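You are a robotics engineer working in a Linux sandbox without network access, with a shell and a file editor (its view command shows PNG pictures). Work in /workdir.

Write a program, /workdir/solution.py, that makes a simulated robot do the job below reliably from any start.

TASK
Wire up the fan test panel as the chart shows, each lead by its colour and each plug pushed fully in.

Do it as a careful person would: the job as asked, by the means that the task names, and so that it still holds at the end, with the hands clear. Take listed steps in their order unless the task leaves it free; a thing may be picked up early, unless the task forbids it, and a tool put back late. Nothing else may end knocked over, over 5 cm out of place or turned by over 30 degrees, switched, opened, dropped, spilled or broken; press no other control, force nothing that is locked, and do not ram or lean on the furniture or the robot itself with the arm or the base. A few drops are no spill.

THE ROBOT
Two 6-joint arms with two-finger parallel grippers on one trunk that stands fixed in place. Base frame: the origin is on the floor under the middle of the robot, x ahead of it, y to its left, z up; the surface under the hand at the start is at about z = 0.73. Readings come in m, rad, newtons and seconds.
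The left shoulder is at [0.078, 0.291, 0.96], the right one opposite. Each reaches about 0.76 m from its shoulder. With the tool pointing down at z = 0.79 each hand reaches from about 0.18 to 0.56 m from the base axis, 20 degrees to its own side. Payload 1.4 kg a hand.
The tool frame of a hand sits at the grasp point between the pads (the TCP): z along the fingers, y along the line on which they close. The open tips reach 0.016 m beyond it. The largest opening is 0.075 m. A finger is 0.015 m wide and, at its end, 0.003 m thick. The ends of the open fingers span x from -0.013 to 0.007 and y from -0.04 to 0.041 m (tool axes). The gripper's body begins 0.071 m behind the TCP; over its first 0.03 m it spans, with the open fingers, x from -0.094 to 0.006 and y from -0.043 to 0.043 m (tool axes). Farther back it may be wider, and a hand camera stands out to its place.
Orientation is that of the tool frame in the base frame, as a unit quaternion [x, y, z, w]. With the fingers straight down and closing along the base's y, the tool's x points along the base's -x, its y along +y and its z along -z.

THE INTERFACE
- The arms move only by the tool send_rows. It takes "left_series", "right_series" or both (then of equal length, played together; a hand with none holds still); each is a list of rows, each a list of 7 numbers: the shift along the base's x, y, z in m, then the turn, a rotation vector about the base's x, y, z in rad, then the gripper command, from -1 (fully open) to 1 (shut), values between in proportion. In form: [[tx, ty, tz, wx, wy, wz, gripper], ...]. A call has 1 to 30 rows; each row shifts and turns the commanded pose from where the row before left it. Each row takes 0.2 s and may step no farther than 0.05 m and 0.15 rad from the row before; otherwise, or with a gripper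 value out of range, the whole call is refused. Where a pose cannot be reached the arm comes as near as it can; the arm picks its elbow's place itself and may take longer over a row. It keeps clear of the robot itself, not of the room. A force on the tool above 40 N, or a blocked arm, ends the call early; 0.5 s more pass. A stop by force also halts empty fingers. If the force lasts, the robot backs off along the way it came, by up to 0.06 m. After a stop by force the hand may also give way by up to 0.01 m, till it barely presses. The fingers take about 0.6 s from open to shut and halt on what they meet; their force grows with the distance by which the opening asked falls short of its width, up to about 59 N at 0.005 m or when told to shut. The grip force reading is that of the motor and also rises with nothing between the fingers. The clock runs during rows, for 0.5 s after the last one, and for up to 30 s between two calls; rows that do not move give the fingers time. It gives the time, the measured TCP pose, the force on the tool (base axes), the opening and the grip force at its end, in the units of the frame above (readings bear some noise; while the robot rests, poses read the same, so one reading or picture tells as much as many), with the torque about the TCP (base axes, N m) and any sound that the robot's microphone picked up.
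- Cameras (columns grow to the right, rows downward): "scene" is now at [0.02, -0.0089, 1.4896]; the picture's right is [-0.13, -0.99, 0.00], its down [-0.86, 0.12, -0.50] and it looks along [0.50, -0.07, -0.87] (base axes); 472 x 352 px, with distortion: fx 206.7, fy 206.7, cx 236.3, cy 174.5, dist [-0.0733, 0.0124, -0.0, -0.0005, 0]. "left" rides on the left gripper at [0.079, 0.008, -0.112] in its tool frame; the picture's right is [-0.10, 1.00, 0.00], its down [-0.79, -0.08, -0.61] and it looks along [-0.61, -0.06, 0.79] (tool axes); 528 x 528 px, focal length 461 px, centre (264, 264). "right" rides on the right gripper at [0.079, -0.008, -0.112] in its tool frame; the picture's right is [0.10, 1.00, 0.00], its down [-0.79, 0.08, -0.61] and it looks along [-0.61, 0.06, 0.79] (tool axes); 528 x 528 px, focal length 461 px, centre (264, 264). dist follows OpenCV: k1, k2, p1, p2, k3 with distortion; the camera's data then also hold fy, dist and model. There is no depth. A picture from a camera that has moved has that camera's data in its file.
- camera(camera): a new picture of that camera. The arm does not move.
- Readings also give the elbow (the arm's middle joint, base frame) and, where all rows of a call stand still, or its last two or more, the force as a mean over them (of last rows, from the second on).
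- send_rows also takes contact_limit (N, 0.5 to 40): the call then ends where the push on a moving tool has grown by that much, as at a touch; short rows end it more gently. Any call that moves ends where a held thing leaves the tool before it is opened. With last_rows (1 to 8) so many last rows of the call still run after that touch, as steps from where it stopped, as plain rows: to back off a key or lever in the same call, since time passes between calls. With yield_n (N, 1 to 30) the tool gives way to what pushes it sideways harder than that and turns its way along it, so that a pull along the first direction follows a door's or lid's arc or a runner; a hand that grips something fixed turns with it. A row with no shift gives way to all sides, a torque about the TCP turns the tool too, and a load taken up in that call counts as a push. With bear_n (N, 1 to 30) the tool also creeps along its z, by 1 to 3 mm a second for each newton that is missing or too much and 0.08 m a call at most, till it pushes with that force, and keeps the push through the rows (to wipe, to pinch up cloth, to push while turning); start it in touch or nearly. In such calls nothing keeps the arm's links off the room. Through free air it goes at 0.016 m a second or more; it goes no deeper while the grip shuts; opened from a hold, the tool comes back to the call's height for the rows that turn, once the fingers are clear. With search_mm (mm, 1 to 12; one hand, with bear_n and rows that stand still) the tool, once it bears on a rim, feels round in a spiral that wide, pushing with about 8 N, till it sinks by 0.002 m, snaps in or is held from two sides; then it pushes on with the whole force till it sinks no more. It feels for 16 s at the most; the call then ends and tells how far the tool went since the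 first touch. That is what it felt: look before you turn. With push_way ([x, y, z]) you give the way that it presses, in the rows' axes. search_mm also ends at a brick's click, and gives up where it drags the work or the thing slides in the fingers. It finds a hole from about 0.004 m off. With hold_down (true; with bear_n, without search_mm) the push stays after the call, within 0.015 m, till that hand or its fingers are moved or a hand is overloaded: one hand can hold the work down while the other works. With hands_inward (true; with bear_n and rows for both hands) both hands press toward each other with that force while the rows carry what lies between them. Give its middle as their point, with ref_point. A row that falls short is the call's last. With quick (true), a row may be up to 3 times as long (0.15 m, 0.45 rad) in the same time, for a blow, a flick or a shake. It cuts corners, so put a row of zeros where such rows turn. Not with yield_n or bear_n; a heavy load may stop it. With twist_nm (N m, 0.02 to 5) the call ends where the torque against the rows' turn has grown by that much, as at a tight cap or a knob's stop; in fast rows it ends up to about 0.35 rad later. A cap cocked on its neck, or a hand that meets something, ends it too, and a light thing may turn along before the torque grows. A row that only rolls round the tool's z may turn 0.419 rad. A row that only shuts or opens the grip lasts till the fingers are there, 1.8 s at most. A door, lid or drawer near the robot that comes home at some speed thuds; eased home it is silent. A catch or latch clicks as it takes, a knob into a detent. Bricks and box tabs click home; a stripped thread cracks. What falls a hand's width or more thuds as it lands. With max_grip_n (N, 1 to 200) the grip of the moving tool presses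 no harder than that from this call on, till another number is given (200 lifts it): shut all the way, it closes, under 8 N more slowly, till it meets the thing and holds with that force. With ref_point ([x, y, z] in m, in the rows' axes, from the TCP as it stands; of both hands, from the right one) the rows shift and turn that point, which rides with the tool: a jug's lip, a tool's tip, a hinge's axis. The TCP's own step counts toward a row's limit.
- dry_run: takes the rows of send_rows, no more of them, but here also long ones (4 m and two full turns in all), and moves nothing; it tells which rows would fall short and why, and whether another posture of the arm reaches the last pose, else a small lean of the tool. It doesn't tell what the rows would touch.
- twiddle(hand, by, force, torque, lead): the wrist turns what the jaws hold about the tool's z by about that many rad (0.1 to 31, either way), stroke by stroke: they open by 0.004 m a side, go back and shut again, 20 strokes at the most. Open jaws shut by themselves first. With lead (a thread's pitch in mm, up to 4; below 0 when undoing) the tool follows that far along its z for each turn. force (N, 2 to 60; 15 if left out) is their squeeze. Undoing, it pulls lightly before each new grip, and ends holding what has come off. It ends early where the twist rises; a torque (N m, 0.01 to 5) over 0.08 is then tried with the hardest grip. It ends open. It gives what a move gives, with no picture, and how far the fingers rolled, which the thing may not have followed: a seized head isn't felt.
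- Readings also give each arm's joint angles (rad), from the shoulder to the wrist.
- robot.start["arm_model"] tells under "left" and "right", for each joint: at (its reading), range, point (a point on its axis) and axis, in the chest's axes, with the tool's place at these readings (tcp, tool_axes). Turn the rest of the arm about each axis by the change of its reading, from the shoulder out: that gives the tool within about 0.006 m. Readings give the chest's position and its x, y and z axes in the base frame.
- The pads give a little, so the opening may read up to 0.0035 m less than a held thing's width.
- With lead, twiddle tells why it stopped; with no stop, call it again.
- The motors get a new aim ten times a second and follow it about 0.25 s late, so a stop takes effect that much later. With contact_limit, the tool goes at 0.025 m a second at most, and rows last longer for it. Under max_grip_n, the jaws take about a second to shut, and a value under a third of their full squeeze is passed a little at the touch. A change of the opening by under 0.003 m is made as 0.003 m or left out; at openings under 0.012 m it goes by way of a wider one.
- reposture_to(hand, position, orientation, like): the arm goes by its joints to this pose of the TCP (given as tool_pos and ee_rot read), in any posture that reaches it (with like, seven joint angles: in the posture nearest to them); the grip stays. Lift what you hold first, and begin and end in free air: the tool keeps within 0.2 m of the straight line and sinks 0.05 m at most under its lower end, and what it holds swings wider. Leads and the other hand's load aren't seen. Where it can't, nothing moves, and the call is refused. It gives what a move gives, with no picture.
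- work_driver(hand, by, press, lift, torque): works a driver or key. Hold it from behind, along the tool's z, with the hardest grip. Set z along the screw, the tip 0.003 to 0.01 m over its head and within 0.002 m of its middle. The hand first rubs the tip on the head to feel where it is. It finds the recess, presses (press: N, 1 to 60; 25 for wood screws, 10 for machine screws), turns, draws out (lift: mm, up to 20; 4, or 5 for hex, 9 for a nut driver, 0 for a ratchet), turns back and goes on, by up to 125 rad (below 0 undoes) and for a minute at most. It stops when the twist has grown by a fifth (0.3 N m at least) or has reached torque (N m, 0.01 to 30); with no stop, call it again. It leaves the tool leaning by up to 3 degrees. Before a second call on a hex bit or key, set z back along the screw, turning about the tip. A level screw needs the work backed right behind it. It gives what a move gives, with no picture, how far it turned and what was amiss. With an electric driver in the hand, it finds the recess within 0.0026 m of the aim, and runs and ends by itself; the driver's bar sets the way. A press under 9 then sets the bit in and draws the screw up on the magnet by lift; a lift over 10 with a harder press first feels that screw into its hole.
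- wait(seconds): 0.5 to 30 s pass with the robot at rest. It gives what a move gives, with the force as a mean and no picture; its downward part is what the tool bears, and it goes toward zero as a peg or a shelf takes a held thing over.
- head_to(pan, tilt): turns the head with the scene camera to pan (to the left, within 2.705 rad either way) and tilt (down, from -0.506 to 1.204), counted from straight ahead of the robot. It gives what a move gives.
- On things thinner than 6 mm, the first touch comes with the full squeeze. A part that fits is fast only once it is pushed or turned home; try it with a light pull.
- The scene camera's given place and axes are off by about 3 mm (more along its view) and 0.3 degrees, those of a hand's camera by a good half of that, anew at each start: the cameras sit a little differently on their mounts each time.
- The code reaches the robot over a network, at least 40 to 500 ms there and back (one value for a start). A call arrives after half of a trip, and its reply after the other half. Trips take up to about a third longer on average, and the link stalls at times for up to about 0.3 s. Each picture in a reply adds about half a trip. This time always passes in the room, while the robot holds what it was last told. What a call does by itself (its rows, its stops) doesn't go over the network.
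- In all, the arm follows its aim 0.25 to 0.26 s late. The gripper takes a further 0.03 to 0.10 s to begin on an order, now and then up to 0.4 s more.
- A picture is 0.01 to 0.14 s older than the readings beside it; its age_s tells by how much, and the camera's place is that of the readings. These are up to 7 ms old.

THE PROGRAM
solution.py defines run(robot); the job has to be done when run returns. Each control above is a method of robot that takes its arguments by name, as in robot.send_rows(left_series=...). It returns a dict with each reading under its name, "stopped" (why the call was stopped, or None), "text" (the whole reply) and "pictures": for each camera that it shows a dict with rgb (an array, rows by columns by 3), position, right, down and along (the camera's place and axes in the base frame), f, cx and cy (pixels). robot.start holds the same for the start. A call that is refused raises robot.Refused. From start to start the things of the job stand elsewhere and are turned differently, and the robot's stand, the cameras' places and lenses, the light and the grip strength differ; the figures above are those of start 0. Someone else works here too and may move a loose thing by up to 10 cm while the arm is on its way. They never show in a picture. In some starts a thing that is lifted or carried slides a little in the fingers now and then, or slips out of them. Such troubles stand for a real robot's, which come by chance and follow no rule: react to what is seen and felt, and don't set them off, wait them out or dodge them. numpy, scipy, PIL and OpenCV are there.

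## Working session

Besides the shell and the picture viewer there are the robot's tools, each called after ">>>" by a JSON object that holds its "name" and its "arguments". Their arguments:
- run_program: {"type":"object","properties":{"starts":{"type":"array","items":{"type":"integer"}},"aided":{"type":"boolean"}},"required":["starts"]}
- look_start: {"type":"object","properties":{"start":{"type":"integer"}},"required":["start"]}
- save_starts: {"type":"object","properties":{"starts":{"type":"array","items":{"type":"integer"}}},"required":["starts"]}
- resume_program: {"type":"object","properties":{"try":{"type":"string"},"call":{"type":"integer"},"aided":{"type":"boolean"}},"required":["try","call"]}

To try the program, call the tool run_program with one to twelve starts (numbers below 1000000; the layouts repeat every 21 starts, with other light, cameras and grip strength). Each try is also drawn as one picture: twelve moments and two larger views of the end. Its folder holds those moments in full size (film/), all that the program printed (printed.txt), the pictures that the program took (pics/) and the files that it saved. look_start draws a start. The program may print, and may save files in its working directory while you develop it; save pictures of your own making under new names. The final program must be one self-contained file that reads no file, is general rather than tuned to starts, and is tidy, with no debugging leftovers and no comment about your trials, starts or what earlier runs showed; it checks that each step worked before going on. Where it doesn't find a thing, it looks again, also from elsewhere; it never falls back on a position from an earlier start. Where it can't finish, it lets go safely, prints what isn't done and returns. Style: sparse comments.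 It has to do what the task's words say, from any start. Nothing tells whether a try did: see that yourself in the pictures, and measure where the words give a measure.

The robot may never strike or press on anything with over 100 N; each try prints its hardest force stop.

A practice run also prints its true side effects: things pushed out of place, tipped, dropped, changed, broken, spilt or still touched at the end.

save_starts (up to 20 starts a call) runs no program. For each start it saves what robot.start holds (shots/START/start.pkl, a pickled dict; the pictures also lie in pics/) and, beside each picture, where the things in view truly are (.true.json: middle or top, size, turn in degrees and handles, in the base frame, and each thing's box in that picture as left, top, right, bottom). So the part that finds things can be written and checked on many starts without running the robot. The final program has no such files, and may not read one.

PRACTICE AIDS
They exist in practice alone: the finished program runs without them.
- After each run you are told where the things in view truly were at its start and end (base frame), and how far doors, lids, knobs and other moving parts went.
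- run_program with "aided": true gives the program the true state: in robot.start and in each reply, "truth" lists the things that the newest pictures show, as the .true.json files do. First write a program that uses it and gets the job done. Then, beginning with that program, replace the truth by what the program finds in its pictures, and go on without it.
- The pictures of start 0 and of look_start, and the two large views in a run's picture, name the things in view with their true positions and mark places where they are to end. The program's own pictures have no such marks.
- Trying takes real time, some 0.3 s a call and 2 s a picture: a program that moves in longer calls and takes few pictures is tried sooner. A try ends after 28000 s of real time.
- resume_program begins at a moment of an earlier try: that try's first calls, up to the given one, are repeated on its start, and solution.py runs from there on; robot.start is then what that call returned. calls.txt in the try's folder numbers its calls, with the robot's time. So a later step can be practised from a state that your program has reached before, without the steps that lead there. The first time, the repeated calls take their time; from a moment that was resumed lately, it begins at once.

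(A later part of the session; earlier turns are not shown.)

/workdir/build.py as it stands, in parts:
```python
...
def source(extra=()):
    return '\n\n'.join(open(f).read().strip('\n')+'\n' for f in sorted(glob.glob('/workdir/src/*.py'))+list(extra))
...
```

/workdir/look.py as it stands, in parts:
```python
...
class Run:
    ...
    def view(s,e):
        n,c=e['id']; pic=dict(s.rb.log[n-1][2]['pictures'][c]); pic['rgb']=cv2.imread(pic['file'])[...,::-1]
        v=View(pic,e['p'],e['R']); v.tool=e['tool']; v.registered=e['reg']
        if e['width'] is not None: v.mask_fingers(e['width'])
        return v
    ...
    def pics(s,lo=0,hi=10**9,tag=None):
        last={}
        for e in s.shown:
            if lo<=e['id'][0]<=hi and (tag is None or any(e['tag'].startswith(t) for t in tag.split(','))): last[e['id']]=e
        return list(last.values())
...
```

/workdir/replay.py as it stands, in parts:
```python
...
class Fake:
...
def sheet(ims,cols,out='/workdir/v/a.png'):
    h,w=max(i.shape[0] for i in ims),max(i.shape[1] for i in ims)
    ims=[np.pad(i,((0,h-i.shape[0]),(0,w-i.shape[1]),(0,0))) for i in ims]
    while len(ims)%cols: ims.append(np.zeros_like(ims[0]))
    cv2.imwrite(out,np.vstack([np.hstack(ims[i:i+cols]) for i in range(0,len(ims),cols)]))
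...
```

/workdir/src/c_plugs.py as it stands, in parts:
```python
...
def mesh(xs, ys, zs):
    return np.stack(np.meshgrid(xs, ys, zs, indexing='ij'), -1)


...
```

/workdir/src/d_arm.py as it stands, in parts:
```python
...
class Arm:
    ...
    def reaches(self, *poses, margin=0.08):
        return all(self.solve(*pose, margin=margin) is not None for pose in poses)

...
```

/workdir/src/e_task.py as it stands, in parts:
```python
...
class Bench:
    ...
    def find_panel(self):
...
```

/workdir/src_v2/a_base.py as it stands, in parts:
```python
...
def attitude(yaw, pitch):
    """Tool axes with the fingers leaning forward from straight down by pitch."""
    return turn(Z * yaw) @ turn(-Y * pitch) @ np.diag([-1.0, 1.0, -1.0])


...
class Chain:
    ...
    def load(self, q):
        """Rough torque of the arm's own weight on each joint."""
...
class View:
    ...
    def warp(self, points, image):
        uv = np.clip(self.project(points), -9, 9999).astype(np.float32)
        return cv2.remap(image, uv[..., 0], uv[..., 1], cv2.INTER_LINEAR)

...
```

View /workdir/v/a.png

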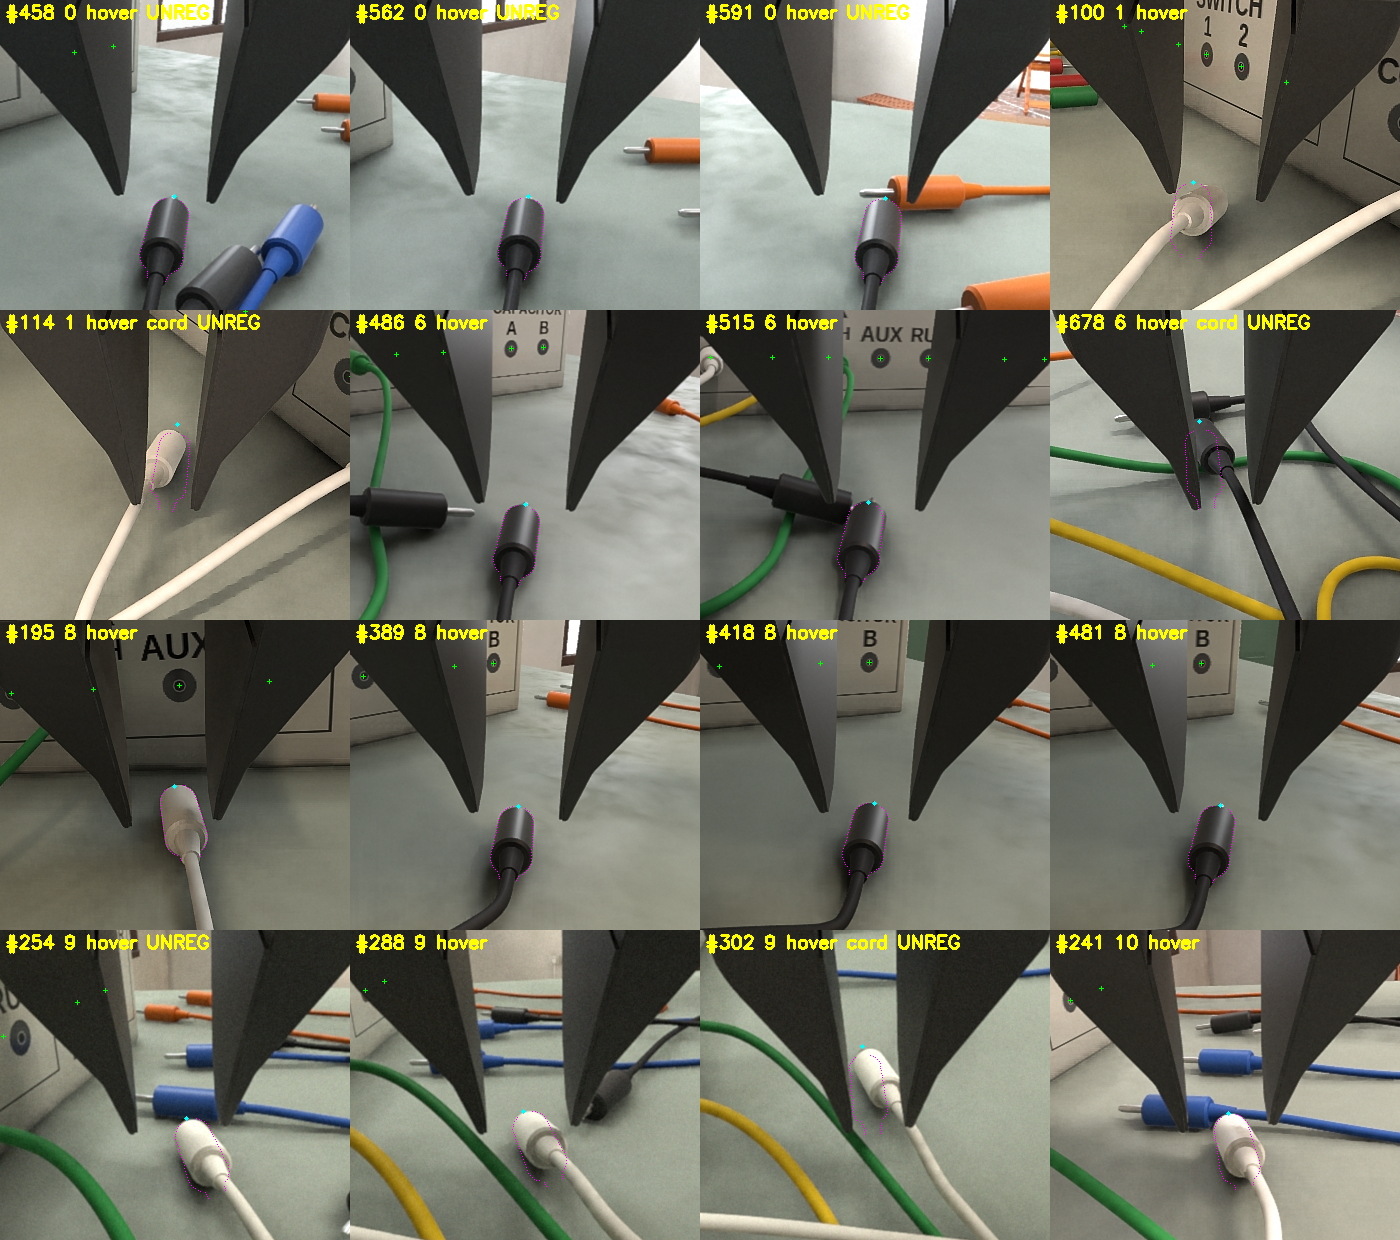

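```bash
cd /workdir && cat > timeline.py <<'E'
from look import *
ims=[]; N=int(sys.argv[1])
for n in sys.argv[2:]:
    r=Run(n); own=[]
    for e in r.pics(tag='scene,end')[:N]:
        v=r.view(e); g=mesh(np.arange(.03,-.31,-.0018),np.arange(.5,-.5,-.0018),.005)[:,:,0]
        im=v.warp(g,v.rgb)[...,::-1].astype(np.uint8).copy(); cv2.putText(im,f"{n[-7:]} #{e['id'][0]}",(3,180),0,.5,(0,255,255),1); own.append(im)
    ims+=own+[np.zeros_like(own[0])]*(N-len(own))
k=len(sys.argv)-2
sheet([ims[c*N+i] for i in range(N) for c in range(k)],k)
E
python3 timeline.py 8 014_start{7,11,8}; python3 summ.py 40 014_start{7,11,3,4,5}
```

```text
014_start7 red green white blue black orange yellow ::  #15 red[-146, 227]C moveC[-90, 220]|#30 red[-84, 224] t s =>IN|#51 red[-128, 303] t s =>L|#76 black[-71, -58] aside[-170, -220]|#91 black[-91, -119] aside[-130, -220]|#107 white[-70, -88] !the plug is not where it was seen|#115 white[-70, -88] !the plug is not where it was seen|#123 white[-70, -88]C asideC[-110, -220]|#138 green[-91, 75] t s =>HIGH|#166 green[-54, 143] t s =>3|#188 white[-71, -154] t s =>LOW|#206 white[-105, -250] !the plug is not where it was seen|#212 white[-105, -250] !the plug is not where it was seen|#218 white[-104, -251]C moveC[-110, -140]|#236 white[-113, -137] !the plug is not where it was seen|#242 white[-113, -137] !the plug is not where it was seen|#248 white[-113, -137]C moveC[-110, 0]|#262 white[-107, -8] t s =>1|#291 blue[-109, -156] t s =>COM|#315 blue[-104, -276] t s =>N|#344 black[-163, -151] move[-130, -220]|#363 black[-162, -176] move[-130, -240]|#377 black[-132, -191] t s =>B|#430 black[-244, -85] t s s =>RUN|#470 orange[17, -396] t s =>A|#492 orange[-19, -451] t s =>AUX|#516 yellow[-104, 346] t s =>2|#540 yellow[-95, 417] t s =>MID 29
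014_start11 green red yellow white blue black orange ::  #15 black[-46, 85] aside[-90, -200]|#35 black[-53, 8] aside[-70, -280]|#57 white[-106, -130] aside[-170, -240]|#72 white[-118, -64] aside[-70, -240]|#87 green[-156, -31] t s =>HIGH|#109 green[-186, 50] t s s =>3|#142 red[-115, 274] t s =>L|#165 red[-115, 206] t s =>IN|#184 yellow[-67, 394] t s =>2|#214 yellow[-109, 450] t s =>MID|#246 white[-135, -233]C !the grip on the cord reads 0.0 mm|#262 white[-144, -224]C moveC[-90, -140]|#281 white[-84, -155] t s s s =>LOW|#310 white[-130, -258] !the plug is not where it was seen|#316 white[-128, -257] !the plug is not where it was seen|#322 white[-128, -258]C moveC[-90, -140]|#340 white[-104, -159]C moveC[-110, -120]|#361 white[-111, -139] t s =>1|#390 blue[-140, -195] t s =>COM|#417 blue[-139, -291] t s =>N|#446 orange[-56, -295] aside[-70, -420]|#463 black[-191, -148] !the plug is not where it was seen|#470 black[-190, -148] !the plug is not where it was seen|#476 black[-191, -148]C moveC[-150, -200]|#491 black[-198, -196] !the plug is not where it was seen|#498 black[-198, -197] !the plug is not where it was seen|#504 black[-198, -197]C moveC[-130, -200]|#519 black[-181, -197] !the plug is not where it was seen|#525 black[-182, -197] !the plug is not where it was seen|#531 black[-182, -197]C moveC[-150, -240]|#548 black[-189, -210] !the plug is not where it was seen|#556 orange[-35, -357] t s s =>AUX|#587 orange[-94, -389] t t s s =>A|#644 black[-190, -210]C moveC[-150, -260]|#659 black[-197, -234]C moveC[-130, -260]|#674 black[-188, -235]C moveC[-150, -280]|#689 black[-181, -236] !the plug is not where it was seen|#695 black[-216, -217] !no hand gets at the plug|#699 black[-180, -237] !the plug is not where it was seen 42
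014_start3 green red yellow white blue orange black ::  #15 black[-37, 15] aside[-110, -320]|#32 black[-151, -103]C asideC[-90, -220]|#51 black[-39, -121] aside[-170, -340]|#70 white[-117, -104] aside[-70, -220]|#85 green[-100, 69] t =>HIGH|#109 green[-92, 144] t s =>3|#142 red[-69, 281] t =>L|#160 red[-77, 214] t s =>IN|#184 yellow[-15, 353] !no place to put the plug down|#188 yellow[-15, 353] !stopped in row 9 (left hand): the force on the t|#203 yellow[-16, 335] !no place to put the plug down|#207 yellow[-16, 335] !no place to put the plug down|#211 yellow[-16, 335]C !no place to put the plug down|#215 yellow[-16, 335]C !stopped in row 11 (left hand): the force on the|#232 yellow[-26, 383] move[-90, 240]|#247 yellow[-89, 240] t s =>2|#271 yellow[-59, 407] t s =>MID|#307 white[-101, -165] t s =>LOW|#332 white[-93, -212] !the plug is not where it was seen|#338 white[-93, -213] !the plug is not where it was seen|#344 white[-93, -212]C moveC[-150, -140]|#360 white[-169, -183] !the plug is not where it was seen|#366 white[-170, -184] !the plug is not where it was seen|#372 white[-169, -182]C !the cord is not where it was seen|#380 white[-169, -182]C moveC[-170, 60]|#397 white[-97, 28]C moveC[-110, 100]|#414 white[-111, 104] t s =>1|#440 blue[-156, -218] t s =>COM|#477 blue[-116, -297] t s =>N|#512 black[-160, -304]C asideC[-110, -380]|#527 orange[-44, -262] t s =>AUX|#552 orange[-45, -336] t =>A|#577 black[-118, -359]C moveC[-110, -300]|#592 black[-105, -311]C moveC[-110, -220]|#607 black[-106, -229]C moveC[-130, -300]|#624 black[-130, -299] t s =>RUN|#654 black[-102, -178] t s =>B 38
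014_start4 green yellow red white blue orange black ::  #15 black[-65, 8] aside[-150, -220]|#31 black[-95, -45] aside[-70, -380]|#49 white[-104, -94] aside[-150, -220]|#64 green[-74, 74] t s =>HIGH|#88 green[-60, 147] t s =>3|#112 yellow[-153, 329]C moveC[-170, 180]|#129 yellow[-166, 172]C moveC[-130, 120]|#144 yellow[-129, 121] t s s =>2|#167 yellow[-143, 396] t t t t t t =>MID|#271 red[-71, 227] t s =>L|#293 red[-93, 166] t s s =>IN|#320 white[-101, -154] t s =>LOW|#348 white[-151, -221]C moveC[-150, 80]|#365 white[-153, 117] t s =>1|#390 blue[-83, -228] t s =>COM|#414 blue[-127, -297] t s =>N|#444 black[-177, -234] aside[-170, -440]|#460 orange[-112, -345] t s =>AUX|#486 orange[-132, -416] t s =>A|#506 black[-148, -294] t t t t t t !the pin did not find the socket|#597 black[-137, -259]C moveC[-110, -300]|#614 black[-113, -307] t slid t s s =>B|#657 black[-103, -208] t s s s s =>RUN 24
014_start5 red blue black white orange green yellow ::  #15 yellow[-157, 321] aside[-90, 360]|#31 green[-61, 223] aside[-70, 420]|#46 red[-160, 206]C moveC[-130, 260]|#61 red[-124, 266] t s =>L|#92 red[-172, 93] t s =>IN|#112 green[-65, 150] aside[-170, 440]|#128 black[-66, 68] aside[-70, -180]|#144 black[-79, 8] aside[-170, -160]|#159 blue[-116, -221] t s =>COM|#191 blue[-112, -300] t s =>N|#228 orange[-138, -334] aside[-90, -380]|#244 black[-141, -201]C moveC[-130, -260]|#261 black[-123, -259] t s =>B|#286 black[-159, -149]C moveC[-130, -220]|#302 black[-125, -202]C moveC[-150, -160]|#319 black[-161, -108]C moveC[-90, -140]|#337 black[-98, -122] t t t t t s s =>RUN|#422 white[-120, -74] t s =>LOW|#442 white[-52, -176] t s =>1|#470 orange[-95, -381] t s =>AUX|#499 orange[-140, -414] t s =>A|#524 green[-114, 416] t s =>3|#547 green[-189, 416]C moveC[-150, 120]|#564 green[-112, 130]C moveC[-130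, 0]|#580 green[-121, 16] t s =>HIGH|#611 yellow[-129, 371]C moveC[-110, 240]|#627 yellow[-103, 239] t s =>2|#652 yellow[-109, 347] t s =>MID 29
```

View /workdir/v/a.png

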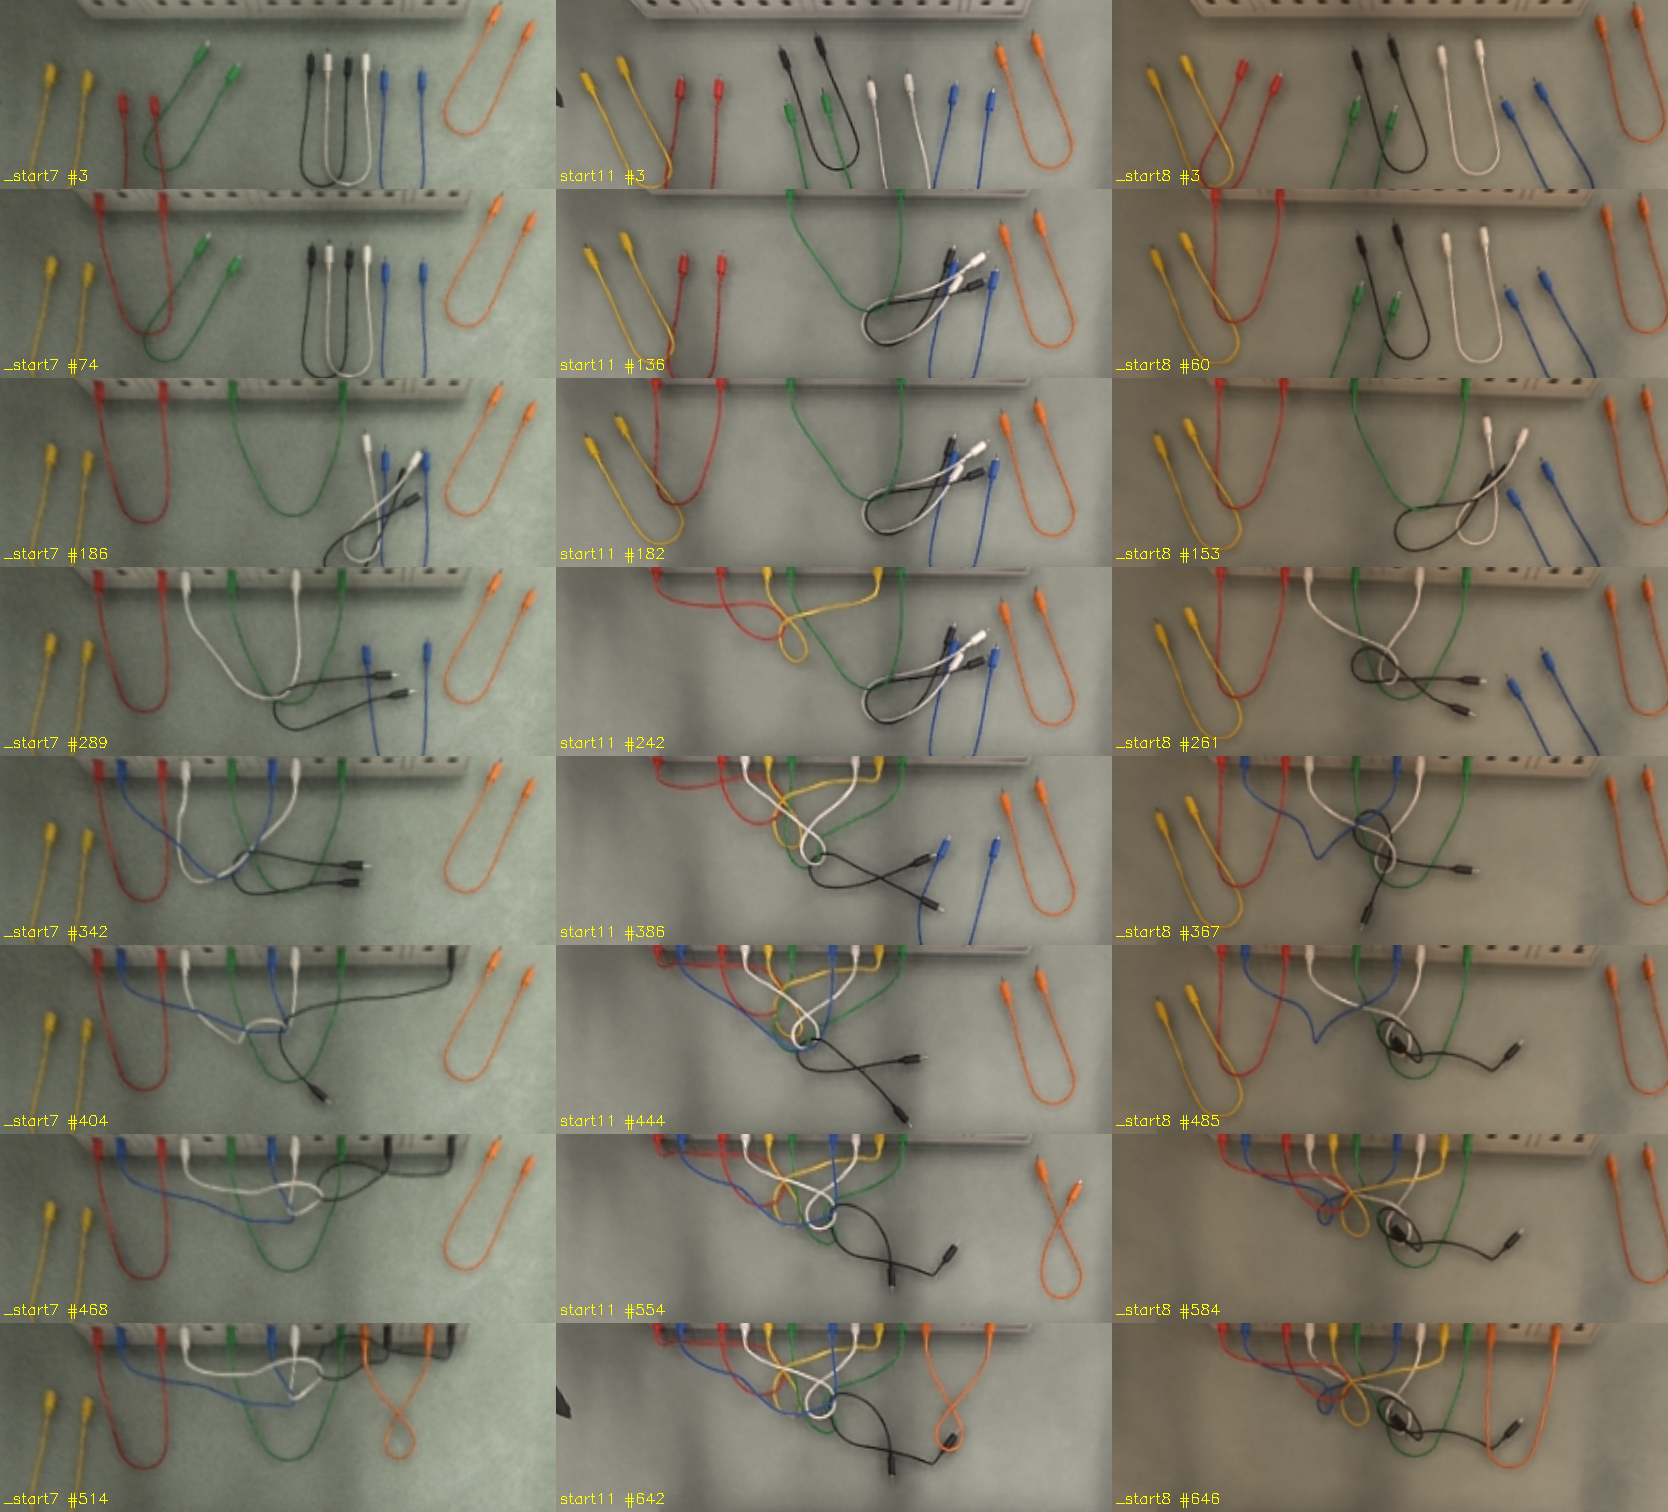

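```bash
cd /workdir && cat > g48.py <<'E'
from truthlib import *
for n in ('014_start7','014_start1'):
    rb=Fake('runs/'+n); G2=load(build.source(),rb,True); job=G2['Wiring'](rb); job.find_panel(); print(job.calibration.x[:4]); arm=job.arms[1]
    for pitch in (34,60):
      for z in (.47,.35,.2,.1):
        print('pitch',pitch,'z',z,'  '.join('x%.2f '%x+''.join('#' if arm.reaches((np.array([x,y,z]),attitude(0,np.radians(pitch)))) else '.' for y in np.arange(.3,-.51,-.05)) for x in (-.05,-.12,-.2,-.27)))
E
python3 g48.py
```

```text
[0.55 0.15 0.73 0.  ]
pitch 34 z 0.47 x-0.05 .................  x-0.12 .................  x-0.20 .................  x-0.27 .................
pitch 34 z 0.35 x-0.05 ...........######  x-0.12 ..........#######  x-0.20 .........########  x-0.27 .........####....
pitch 34 z 0.2 x-0.05 ........#########  x-0.12 .......##########  x-0.20 ......###########  x-0.27 ......#######....
pitch 34 z 0.1 x-0.05 .......##########  x-0.12 ......###########  x-0.20 ......###########  x-0.27 .................
pitch 60 z 0.47 x-0.05 ...........######  x-0.12 .........########  x-0.20 .........########  x-0.27 ...........##....
pitch 60 z 0.35 x-0.05 ........#########  x-0.12 .......##########  x-0.20 .......##########  x-0.27 .......######....
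pitch 60 z 0.2 x-0.05 ......###########  x-0.12 .....############  x-0.20 .....############  x-0.27 .................
pitch 60 z 0.1 x-0.05 ......###########  x-0.12 .....############  x-0.20 .....#########...  x-0.27 .................
[ 0.5  -0.05  0.73  0.  ]
pitch 34 z 0.47 x-0.05 .................  x-0.12 .................  x-0.20 .................  x-0.27 .................
pitch 34 z 0.35 x-0.05 ......###########  x-0.12 .....############  x-0.20 .....#####...####  x-0.27 ......###.....###
pitch 34 z 0.2 x-0.05 ...##############  x-0.12 ...##############  x-0.20 ..########...####  x-0.27 ..#######.....###
pitch 34 z 0.1 x-0.05 ...##############  x-0.12 ..###############  x-0.20 .................  x-0.27 .................
pitch 60 z 0.47 x-0.05 ......###########  x-0.12 .....############  x-0.20 ......####...####  x-0.27 .................
pitch 60 z 0.35 x-0.05 ...##############  x-0.12 ...##############  x-0.20 ...#######...####  x-0.27 ....#####.....###
pitch 60 z 0.2 x-0.05 ..###############  x-0.12 .################  x-0.20 .................  x-0.27 .................
pitch 60 z 0.1 x-0.05 .################  x-0.12 .################  x-0.20 .................  x-0.27 .................
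```

```bash
cd /workdir && wc -l src/*.py && cat src/a_base.py
```

```text
  309 src/a_base.py
  261 src/b_panel.py
  304 src/c_plugs.py
  272 src/d_arm.py
  674 src/e_task.py
 1820 total
"""Wires up the fan test panel.

Work is done in the panel's frame: the origin lies on the table under the middle of the
socket face, x points into the panel, y to the left, z up. A plug is given by the middle
of its shoulder (where the pin leaves the barrel) and the direction of its pin.
"""
import itertools

import cv2
import numpy as np
from scipy.ndimage import gaussian_filter, gaussian_filter1d, map_coordinates, maximum_filter
from scipy.optimize import linear_sum_assignment
from scipy.spatial.transform import Rotation

TABLE_Z = 0.73
X, Y, Z = np.eye(3)

NAMES = 'L N IN 1 2 3 COM LOW MID HIGH AUX RUN A B'.split()
SOCKET_Y = np.array([305, 265, 195, 155, 115, 75, 5, -35, -75, -115, -155, -195, -265, -305]) / 1000
SOCKET_Z, SOCKET_R = 0.042, 0.0075
GROUPS = [(0, 1), (2, 5), (6, 11), (12, 13)]
FRAME_SIDE, FRAME_TOP, FRAME_BOTTOM = 0.0266, 0.0851, 0.0182
# The panel's case, the parts on top of it and its feet.
PANEL = [np.array([[0, -0.34, 0], [0.11, 0.34, 0.092]]), np.array([[0.017, -0.33, 0], [0.11, 0.33, 0.155]]),
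         np.array([[0.008, -0.36, 0], [0.11, 0.36, 0.008]])]
TABLE = np.array([[-0.34, -0.56, -0.01], [0.2, 0.66, 0.02]])
WALL = np.array([[-1, 0.66, 0], [1, 1, 1]])

PIN, BARREL, RELIEF, RADIUS, AXIS_Z, CORD_R = 0.014, 0.030, 0.0115, 0.0069, 0.0065, 0.0022
HUES = {'red': 28, 'orange': 57, 'yellow': 81, 'green': 170, 'blue': 245}
COLOURS = list(HUES) + ['black', 'white']

JOINTS = [0, 1, 3, 4, 5, 6]
STICTION = np.array([5, 12, 9, 8, 5, 6]) / 1000
STIFFNESS = np.array([75, 75, 75, 10, 10, 10])
PLAY = 0.0028
MOUNT = {'left': ([0.079, 0.0078, -0.1119], [-0.49642, -0.54776, 1.60167]),
         'right': ([0.079, -0.0078, -0.1119], [-0.53348, -0.48403, 1.41548])}
# One shut finger as the hand camera sees it, in tool axes.
FINGER = np.array([[8, 23, -68], [7, 23, -54], [6, 7, -10], [6, 2.1, 16], [5.5, 0.1, 16.5],
                   [-7.5, 1, 19.5], [-46, 1.8, -26], [-60, 2, -62]]) / 1000
FINGER_PAD = np.array([[7, 23, -54], [5.5, 0.1, 16.5], [5, 4, -52], [6, 4, -70]]) / 1000
GAP = 0.075
# The back of a hand camera, in tool axes, has to stay ahead of the robot's stand or above it.
CAMERA_BACK, STAND_X = np.array([0.1, 0, -0.12]), 0.178


def turn(w):
    return Rotation.from_rotvec(w).as_matrix()


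def rotvec(R):
    return Rotation.from_matrix(R).as_rotvec()


def unit(v):
    return v / np.linalg.norm(v, axis=-1, keepdims=True)


def norm(v):
    return float(np.linalg.norm(v))


def wrap(a):
    return (a + np.pi) % (2 * np.pi) - np.pi


def heading(yaw):
    return np.array([np.cos(yaw), np.sin(yaw), 0.0])


def attitude(yaw, pitch):
    """Tool axes with the fingers leaning forward from straight down by pitch."""
    return turn(Z * yaw) @ turn(-Y * pitch) @ np.diag([-1.0, 1.0, -1.0])


def on_face(y, z):
    y, z = np.broadcast_arrays(y, z)
    return np.stack([np.zeros(y.shape), y, z], -1)


def socket(k):
    return np.array([0.0, SOCKET_Y[k], SOCKET_Z])


def inside(points, box):
    return ((points >= box[0]) & (points <= box[1])).all(-1)


def robust_fit(residuals, noise, prior, steps=4, start=0.0):
    """Gauss-Newton with Cauchy weights about a zero-mean prior. Gives mean, covariance, weights."""
    x, info = start + np.zeros(len(prior)), np.linalg.inv(prior)
    r = residuals(x)
    jac = np.stack([(residuals(x + e * 1e-5) - r) / 1e-5 for e in np.eye(len(x))], 1)
    for step in range(steps):
        scale = 2 * noise * max(1.0, 2.0 ** (steps - 3 - step))
        w = 1 / (1 + (r / scale) ** 2)
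        hess = info + jac.T @ (jac * (w / noise ** 2)[:, None])
        x = x - np.linalg.solve(hess, info @ x + jac.T @ (w * r / noise ** 2))
        r = residuals(x)
    return x, np.linalg.inv(hess), w


class Chain:
    """Kinematics of one arm in the base frame."""

    def __init__(self, model, chest):
        self.at = np.array(model['at'])[JOINTS]
        self.range = np.array(model['range'])[JOINTS]
        self.points = np.array(model['point'])[JOINTS] + chest
        self.axes = unit(np.array(model['axis'])[JOINTS])
        self.skews = [np.cross(np.eye(3), a) for a in self.axes]
        self.tcp = np.array(model['tcp']) + chest
        self.tool = Rotation.from_matrix(np.array(model['tool_axes']).T).as_matrix()

    def forward(self, q):
        """Tool position, axes, Jacobian and the joints' places."""
        R, t, axes, points = np.eye(3), np.zeros(3), [], []
        for a, p, k, angle in zip(self.axes, self.points, self.skews, q - self.at):
            axes.append(R @ a)
            points.append(R @ p + t)
            R = R @ (np.eye(3) + np.sin(angle) * k + (1 - np.cos(angle)) * k @ k)
            t = points[-1] - R @ p
        tcp, axes, points = R @ self.tcp + t, np.array(axes), np.array(points)
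        return tcp, R @ self.tool, np.r_[np.cross(axes, tcp - points).T, axes.T], points

    def inverse(self, p, R, q):
        """Joint angles near q that give the pose, or None."""
        for _ in range(30):
            tcp, tool, jac, _ = self.forward(q)
            error = np.r_[p - tcp, rotvec(R @ tool.T)]
            if np.abs(error).max() < 1e-5:
                return q
            step = np.linalg.solve(jac.T @ jac + 1e-4 * np.eye(6), jac.T @ error)
            q = q + step * min(1.0, 0.5 / np.abs(step).max())
        return None

    def load(self, q):
        """Rough torque of the arm's own weight on each joint."""
        tcp, tool, jac, at = self.forward(q)
        parts = [((at[1] + at[2]) / 2, 1.2, 2), ((at[2] + at[3]) / 2, 1.0, 3), (at[4], 0.6, 4),
                 (tcp - tool @ [0.044, 0, 0.11], 0.8, 6)]
        torque = np.zeros(6)
        for centre, mass, n in parts:
            torque[:n] += (jac[3:, :n].T * np.cross(centre - at[:n], -9.8 * mass * Z)).sum(1)
        return torque


class Calibration:
    """Kalman filter for where the hands truly are, fed by what they see of the panel.

    State: the panel's place and yaw, then for each arm its joint offsets, its sag, its
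    backlash and a short-lived rest of the pose error.
    """
    SIZE = 17
    REST = np.array([0.0008] * 3 + [0.0025] * 3)

    def __init__(self, chains):
        self.first = {side: 4 + self.SIZE * k for k, side in enumerate(chains)}
        self.chains = chains
        self.x = np.zeros(4 + 2 * self.SIZE)
        self.x[:3] = 0.5, 0, TABLE_Z
        self.cov = np.zeros((len(self.x),) * 2)
        self.cov[:4, :4] = np.diag([0.006, 0.004, 0.002, 0.01]) ** 2
        self.seen_at = {side: chain.at for side, chain in chains.items()}
        for side, k in self.first.items():
            jac = chains[side].forward(chains[side].at)[2][:3]
            info = np.diag(np.radians([1.5, 1.5, 2, 3, 3, 3]) ** -2) + jac.T @ jac / 0.01 ** 2
            self.cov[k:k + 6, k:k + 6] = np.linalg.inv(info)
            rest = np.r_[0.001, 0.003, 0.003, 0.0004, 0.0005, self.REST]
            self.cov[k + 6:k + self.SIZE, k + 6:k + self.SIZE] = np.diag(rest ** 2)
            self.x[k + 9:k + 11] = PLAY, -0.0008

    def to_panel(self, p, R):
        W = turn(-Z * self.x[3])
        return W @ (p - self.x[:3]), W @ R

    def to_base(self, p, R):
        W = turn(Z * self.x[3])
        return W @ p + self.x[:3], W @ R

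    def _terms(self, side, q, slack):
        terms = np.c_[np.eye(6), np.zeros((6, 5))]
        terms[[1, 2, 3], [6, 7, 8]] = (self.chains[side].load(q) - [0, 6, 4, 0, 0, 0])[1:4]
        terms[[0, 1], [9, 10]] = slack
        return terms

    def _memory(self, side, q):
        return np.exp(-norm(q - self.seen_at[side]) / 0.5)

    def pose(self, side, q, slack):
        k = self.first[side]
        own = self.x[k:k + self.SIZE]
        p, R = self.to_panel(*self.chains[side].forward(q + self._terms(side, q, slack) @ own[:11])[:2])
        rest = own[11:] * self._memory(side, q)
        return p + rest[:3], turn(rest[3:]) @ R

    def joints(self, side, p, R, seed, slack):
        """The readings at which the tool is truly at this pose, or None."""
        k = self.first[side]
        own, q = self.x[k:k + self.SIZE], seed
        for _ in range(2):
            rest = own[11:] * self._memory(side, q)
            true = self.chains[side].inverse(*self.to_base(p - rest[:3], turn(-rest[3:]) @ R), q)
            if true is None:
                return None
            q = true - self._terms(side, true, slack) @ own[:11]
        return q

    def expect(self, side, q, slack):
        """Moves the filter on to these readings and gives the covariance of the tool's pose."""
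        k = self.first[side]
        rest = slice(k + 11, k + self.SIZE)
        keep = min(self._memory(side, q), 0.95)
        self.x[rest] *= keep
        self.cov[rest] *= keep
        self.cov[:, rest] *= keep
        self.cov[rest, rest] += np.diag(self.REST ** 2) * (1 - keep ** 2)
        self.seen_at[side] = q
        terms, W = self._terms(side, q, slack), turn(-Z * self.x[3])
        jac = self.chains[side].forward(q + terms @ self.x[k:k + 11])[2]
        self.jac = np.zeros((6, len(self.x)))
        self.jac[:3, :3] = -W
        self.jac[:, 3] = -np.r_[np.cross(Z, self.pose(side, q, slack)[0]), Z]
        self.jac[:, k:k + 11] = np.r_[W @ jac[:3], W @ jac[3:]] @ terms
        self.jac[:, rest] = np.eye(6)
        return self.jac @ self.cov @ self.jac.T

    def update(self, shift, cov):
        """Takes in the corrected pose (as a shift from the expected one) and its covariance."""
        prior = self.jac @ self.cov @ self.jac.T
        gain = self.cov @ self.jac.T @ np.linalg.inv(prior)
        self.x = self.x + gain @ shift
        self.cov = self.cov - gain @ (prior - cov) @ gain.T
        self.cov = (self.cov + self.cov.T) / 2


class View:
    """A picture with its camera's pose."""

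    def __init__(self, picture, p=None, R=None):
        self.rgb = picture['rgb'].astype(np.float32)
        self.grey = self.rgb.mean(2)
        self.f = np.array([picture['f'], picture.get('fy', picture['f'])])
        self.centre = np.array([picture['cx'], picture['cy']]) - 0.5
        self.dist = picture.get('dist')
        self.p = np.array(picture['position']) if p is None else p
        self.R = np.c_[picture['right'], picture['down'], picture['along']] if R is None else R
        self.free = np.ones(self.grey.shape, np.float32)
        self.tool = None
        self.registered = False
        self.colours = self.edges = None

    def project(self, points):
        local = (points - self.p) @ self.R
        uv = local[..., :2] / np.maximum(local[..., 2:], 1e-3)
        if self.dist is not None:
            r2 = np.minimum((uv ** 2).sum(-1, keepdims=True), 9.0)
            uv = uv * (1 + self.dist[0] * r2 + self.dist[1] * r2 ** 2)
        return uv * self.f + self.centre

    def at(self, uv, image, outside=0.0):
        if image.ndim == 3:
            return np.stack([self.at(uv, image[..., c], outside) for c in range(image.shape[2])], -1)
        return map_coordinates(image, [uv[..., 1], uv[..., 0]], order=1, cval=outside)

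    def sample(self, points):
        """Grey values at these points; NaN where they are hidden or out of the picture."""
        uv = self.project(points)
        return np.where(self.at(uv, self.free) > 0.99, self.at(uv, self.grey), np.nan)

    def warp(self, points, image):
        uv = np.clip(self.project(points), -9, 9999).astype(np.float32)
        return cv2.remap(image, uv[..., 0], uv[..., 1], cv2.INTER_LINEAR)

    def on_table(self, uv):
        """Where the rays through these pixels meet the table."""
        flat = (uv - self.centre) / self.f
        if self.dist is not None:
            flat = cv2.undistortPoints(flat.reshape(-1, 1, 2), np.eye(3), np.array(self.dist)).reshape(uv.shape)
        rays = np.concatenate([flat, np.ones(uv.shape[:-1] + (1,))], -1) @ self.R.T
        return self.p + rays * (-self.p[2] / np.minimum(rays[..., 2:], -0.01))

    def blocked(self, points, low, high):
        """Whether a box lies between the camera and each point."""
        rays = points - self.p + 1e-9
        a, b = (low - self.p) / rays, (high - self.p) / rays
        return np.maximum(np.minimum(a, b).max(-1), 0) < np.minimum(np.maximum(a, b).min(-1), 1)

    def moved(self, shift):
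        """Camera pose after a shift and turn about the tool's point."""
        R = turn(shift[3:])
        return self.tool[0] + shift[:3] + R @ (self.p - self.tool[0]), R @ self.R

    def move(self, shift):
        self.p, self.R = self.moved(shift)
        self.tool = self.tool[0] + shift[:3], turn(shift[3:]) @ self.tool[1]

    def mask_fingers(self, width):
        hidden = np.zeros(self.grey.shape, np.uint8)
        for sign, outline in itertools.product((-1, 1), (FINGER, FINGER_PAD)):
            points = (outline + Y * width / 2) * [1, sign, 1]
            uv = self.project(self.tool[0] + points @ self.tool[1].T)
            cv2.fillPoly(hidden, [np.round(uv * 8).astype(np.int32)], 1, shift=3)
        self.fingers = hidden.copy()
        hidden[int(0.745 * len(hidden)):] = 1
        self.free = 1 - cv2.dilate(hidden, np.ones((7, 7), np.uint8)).astype(np.float32)
```

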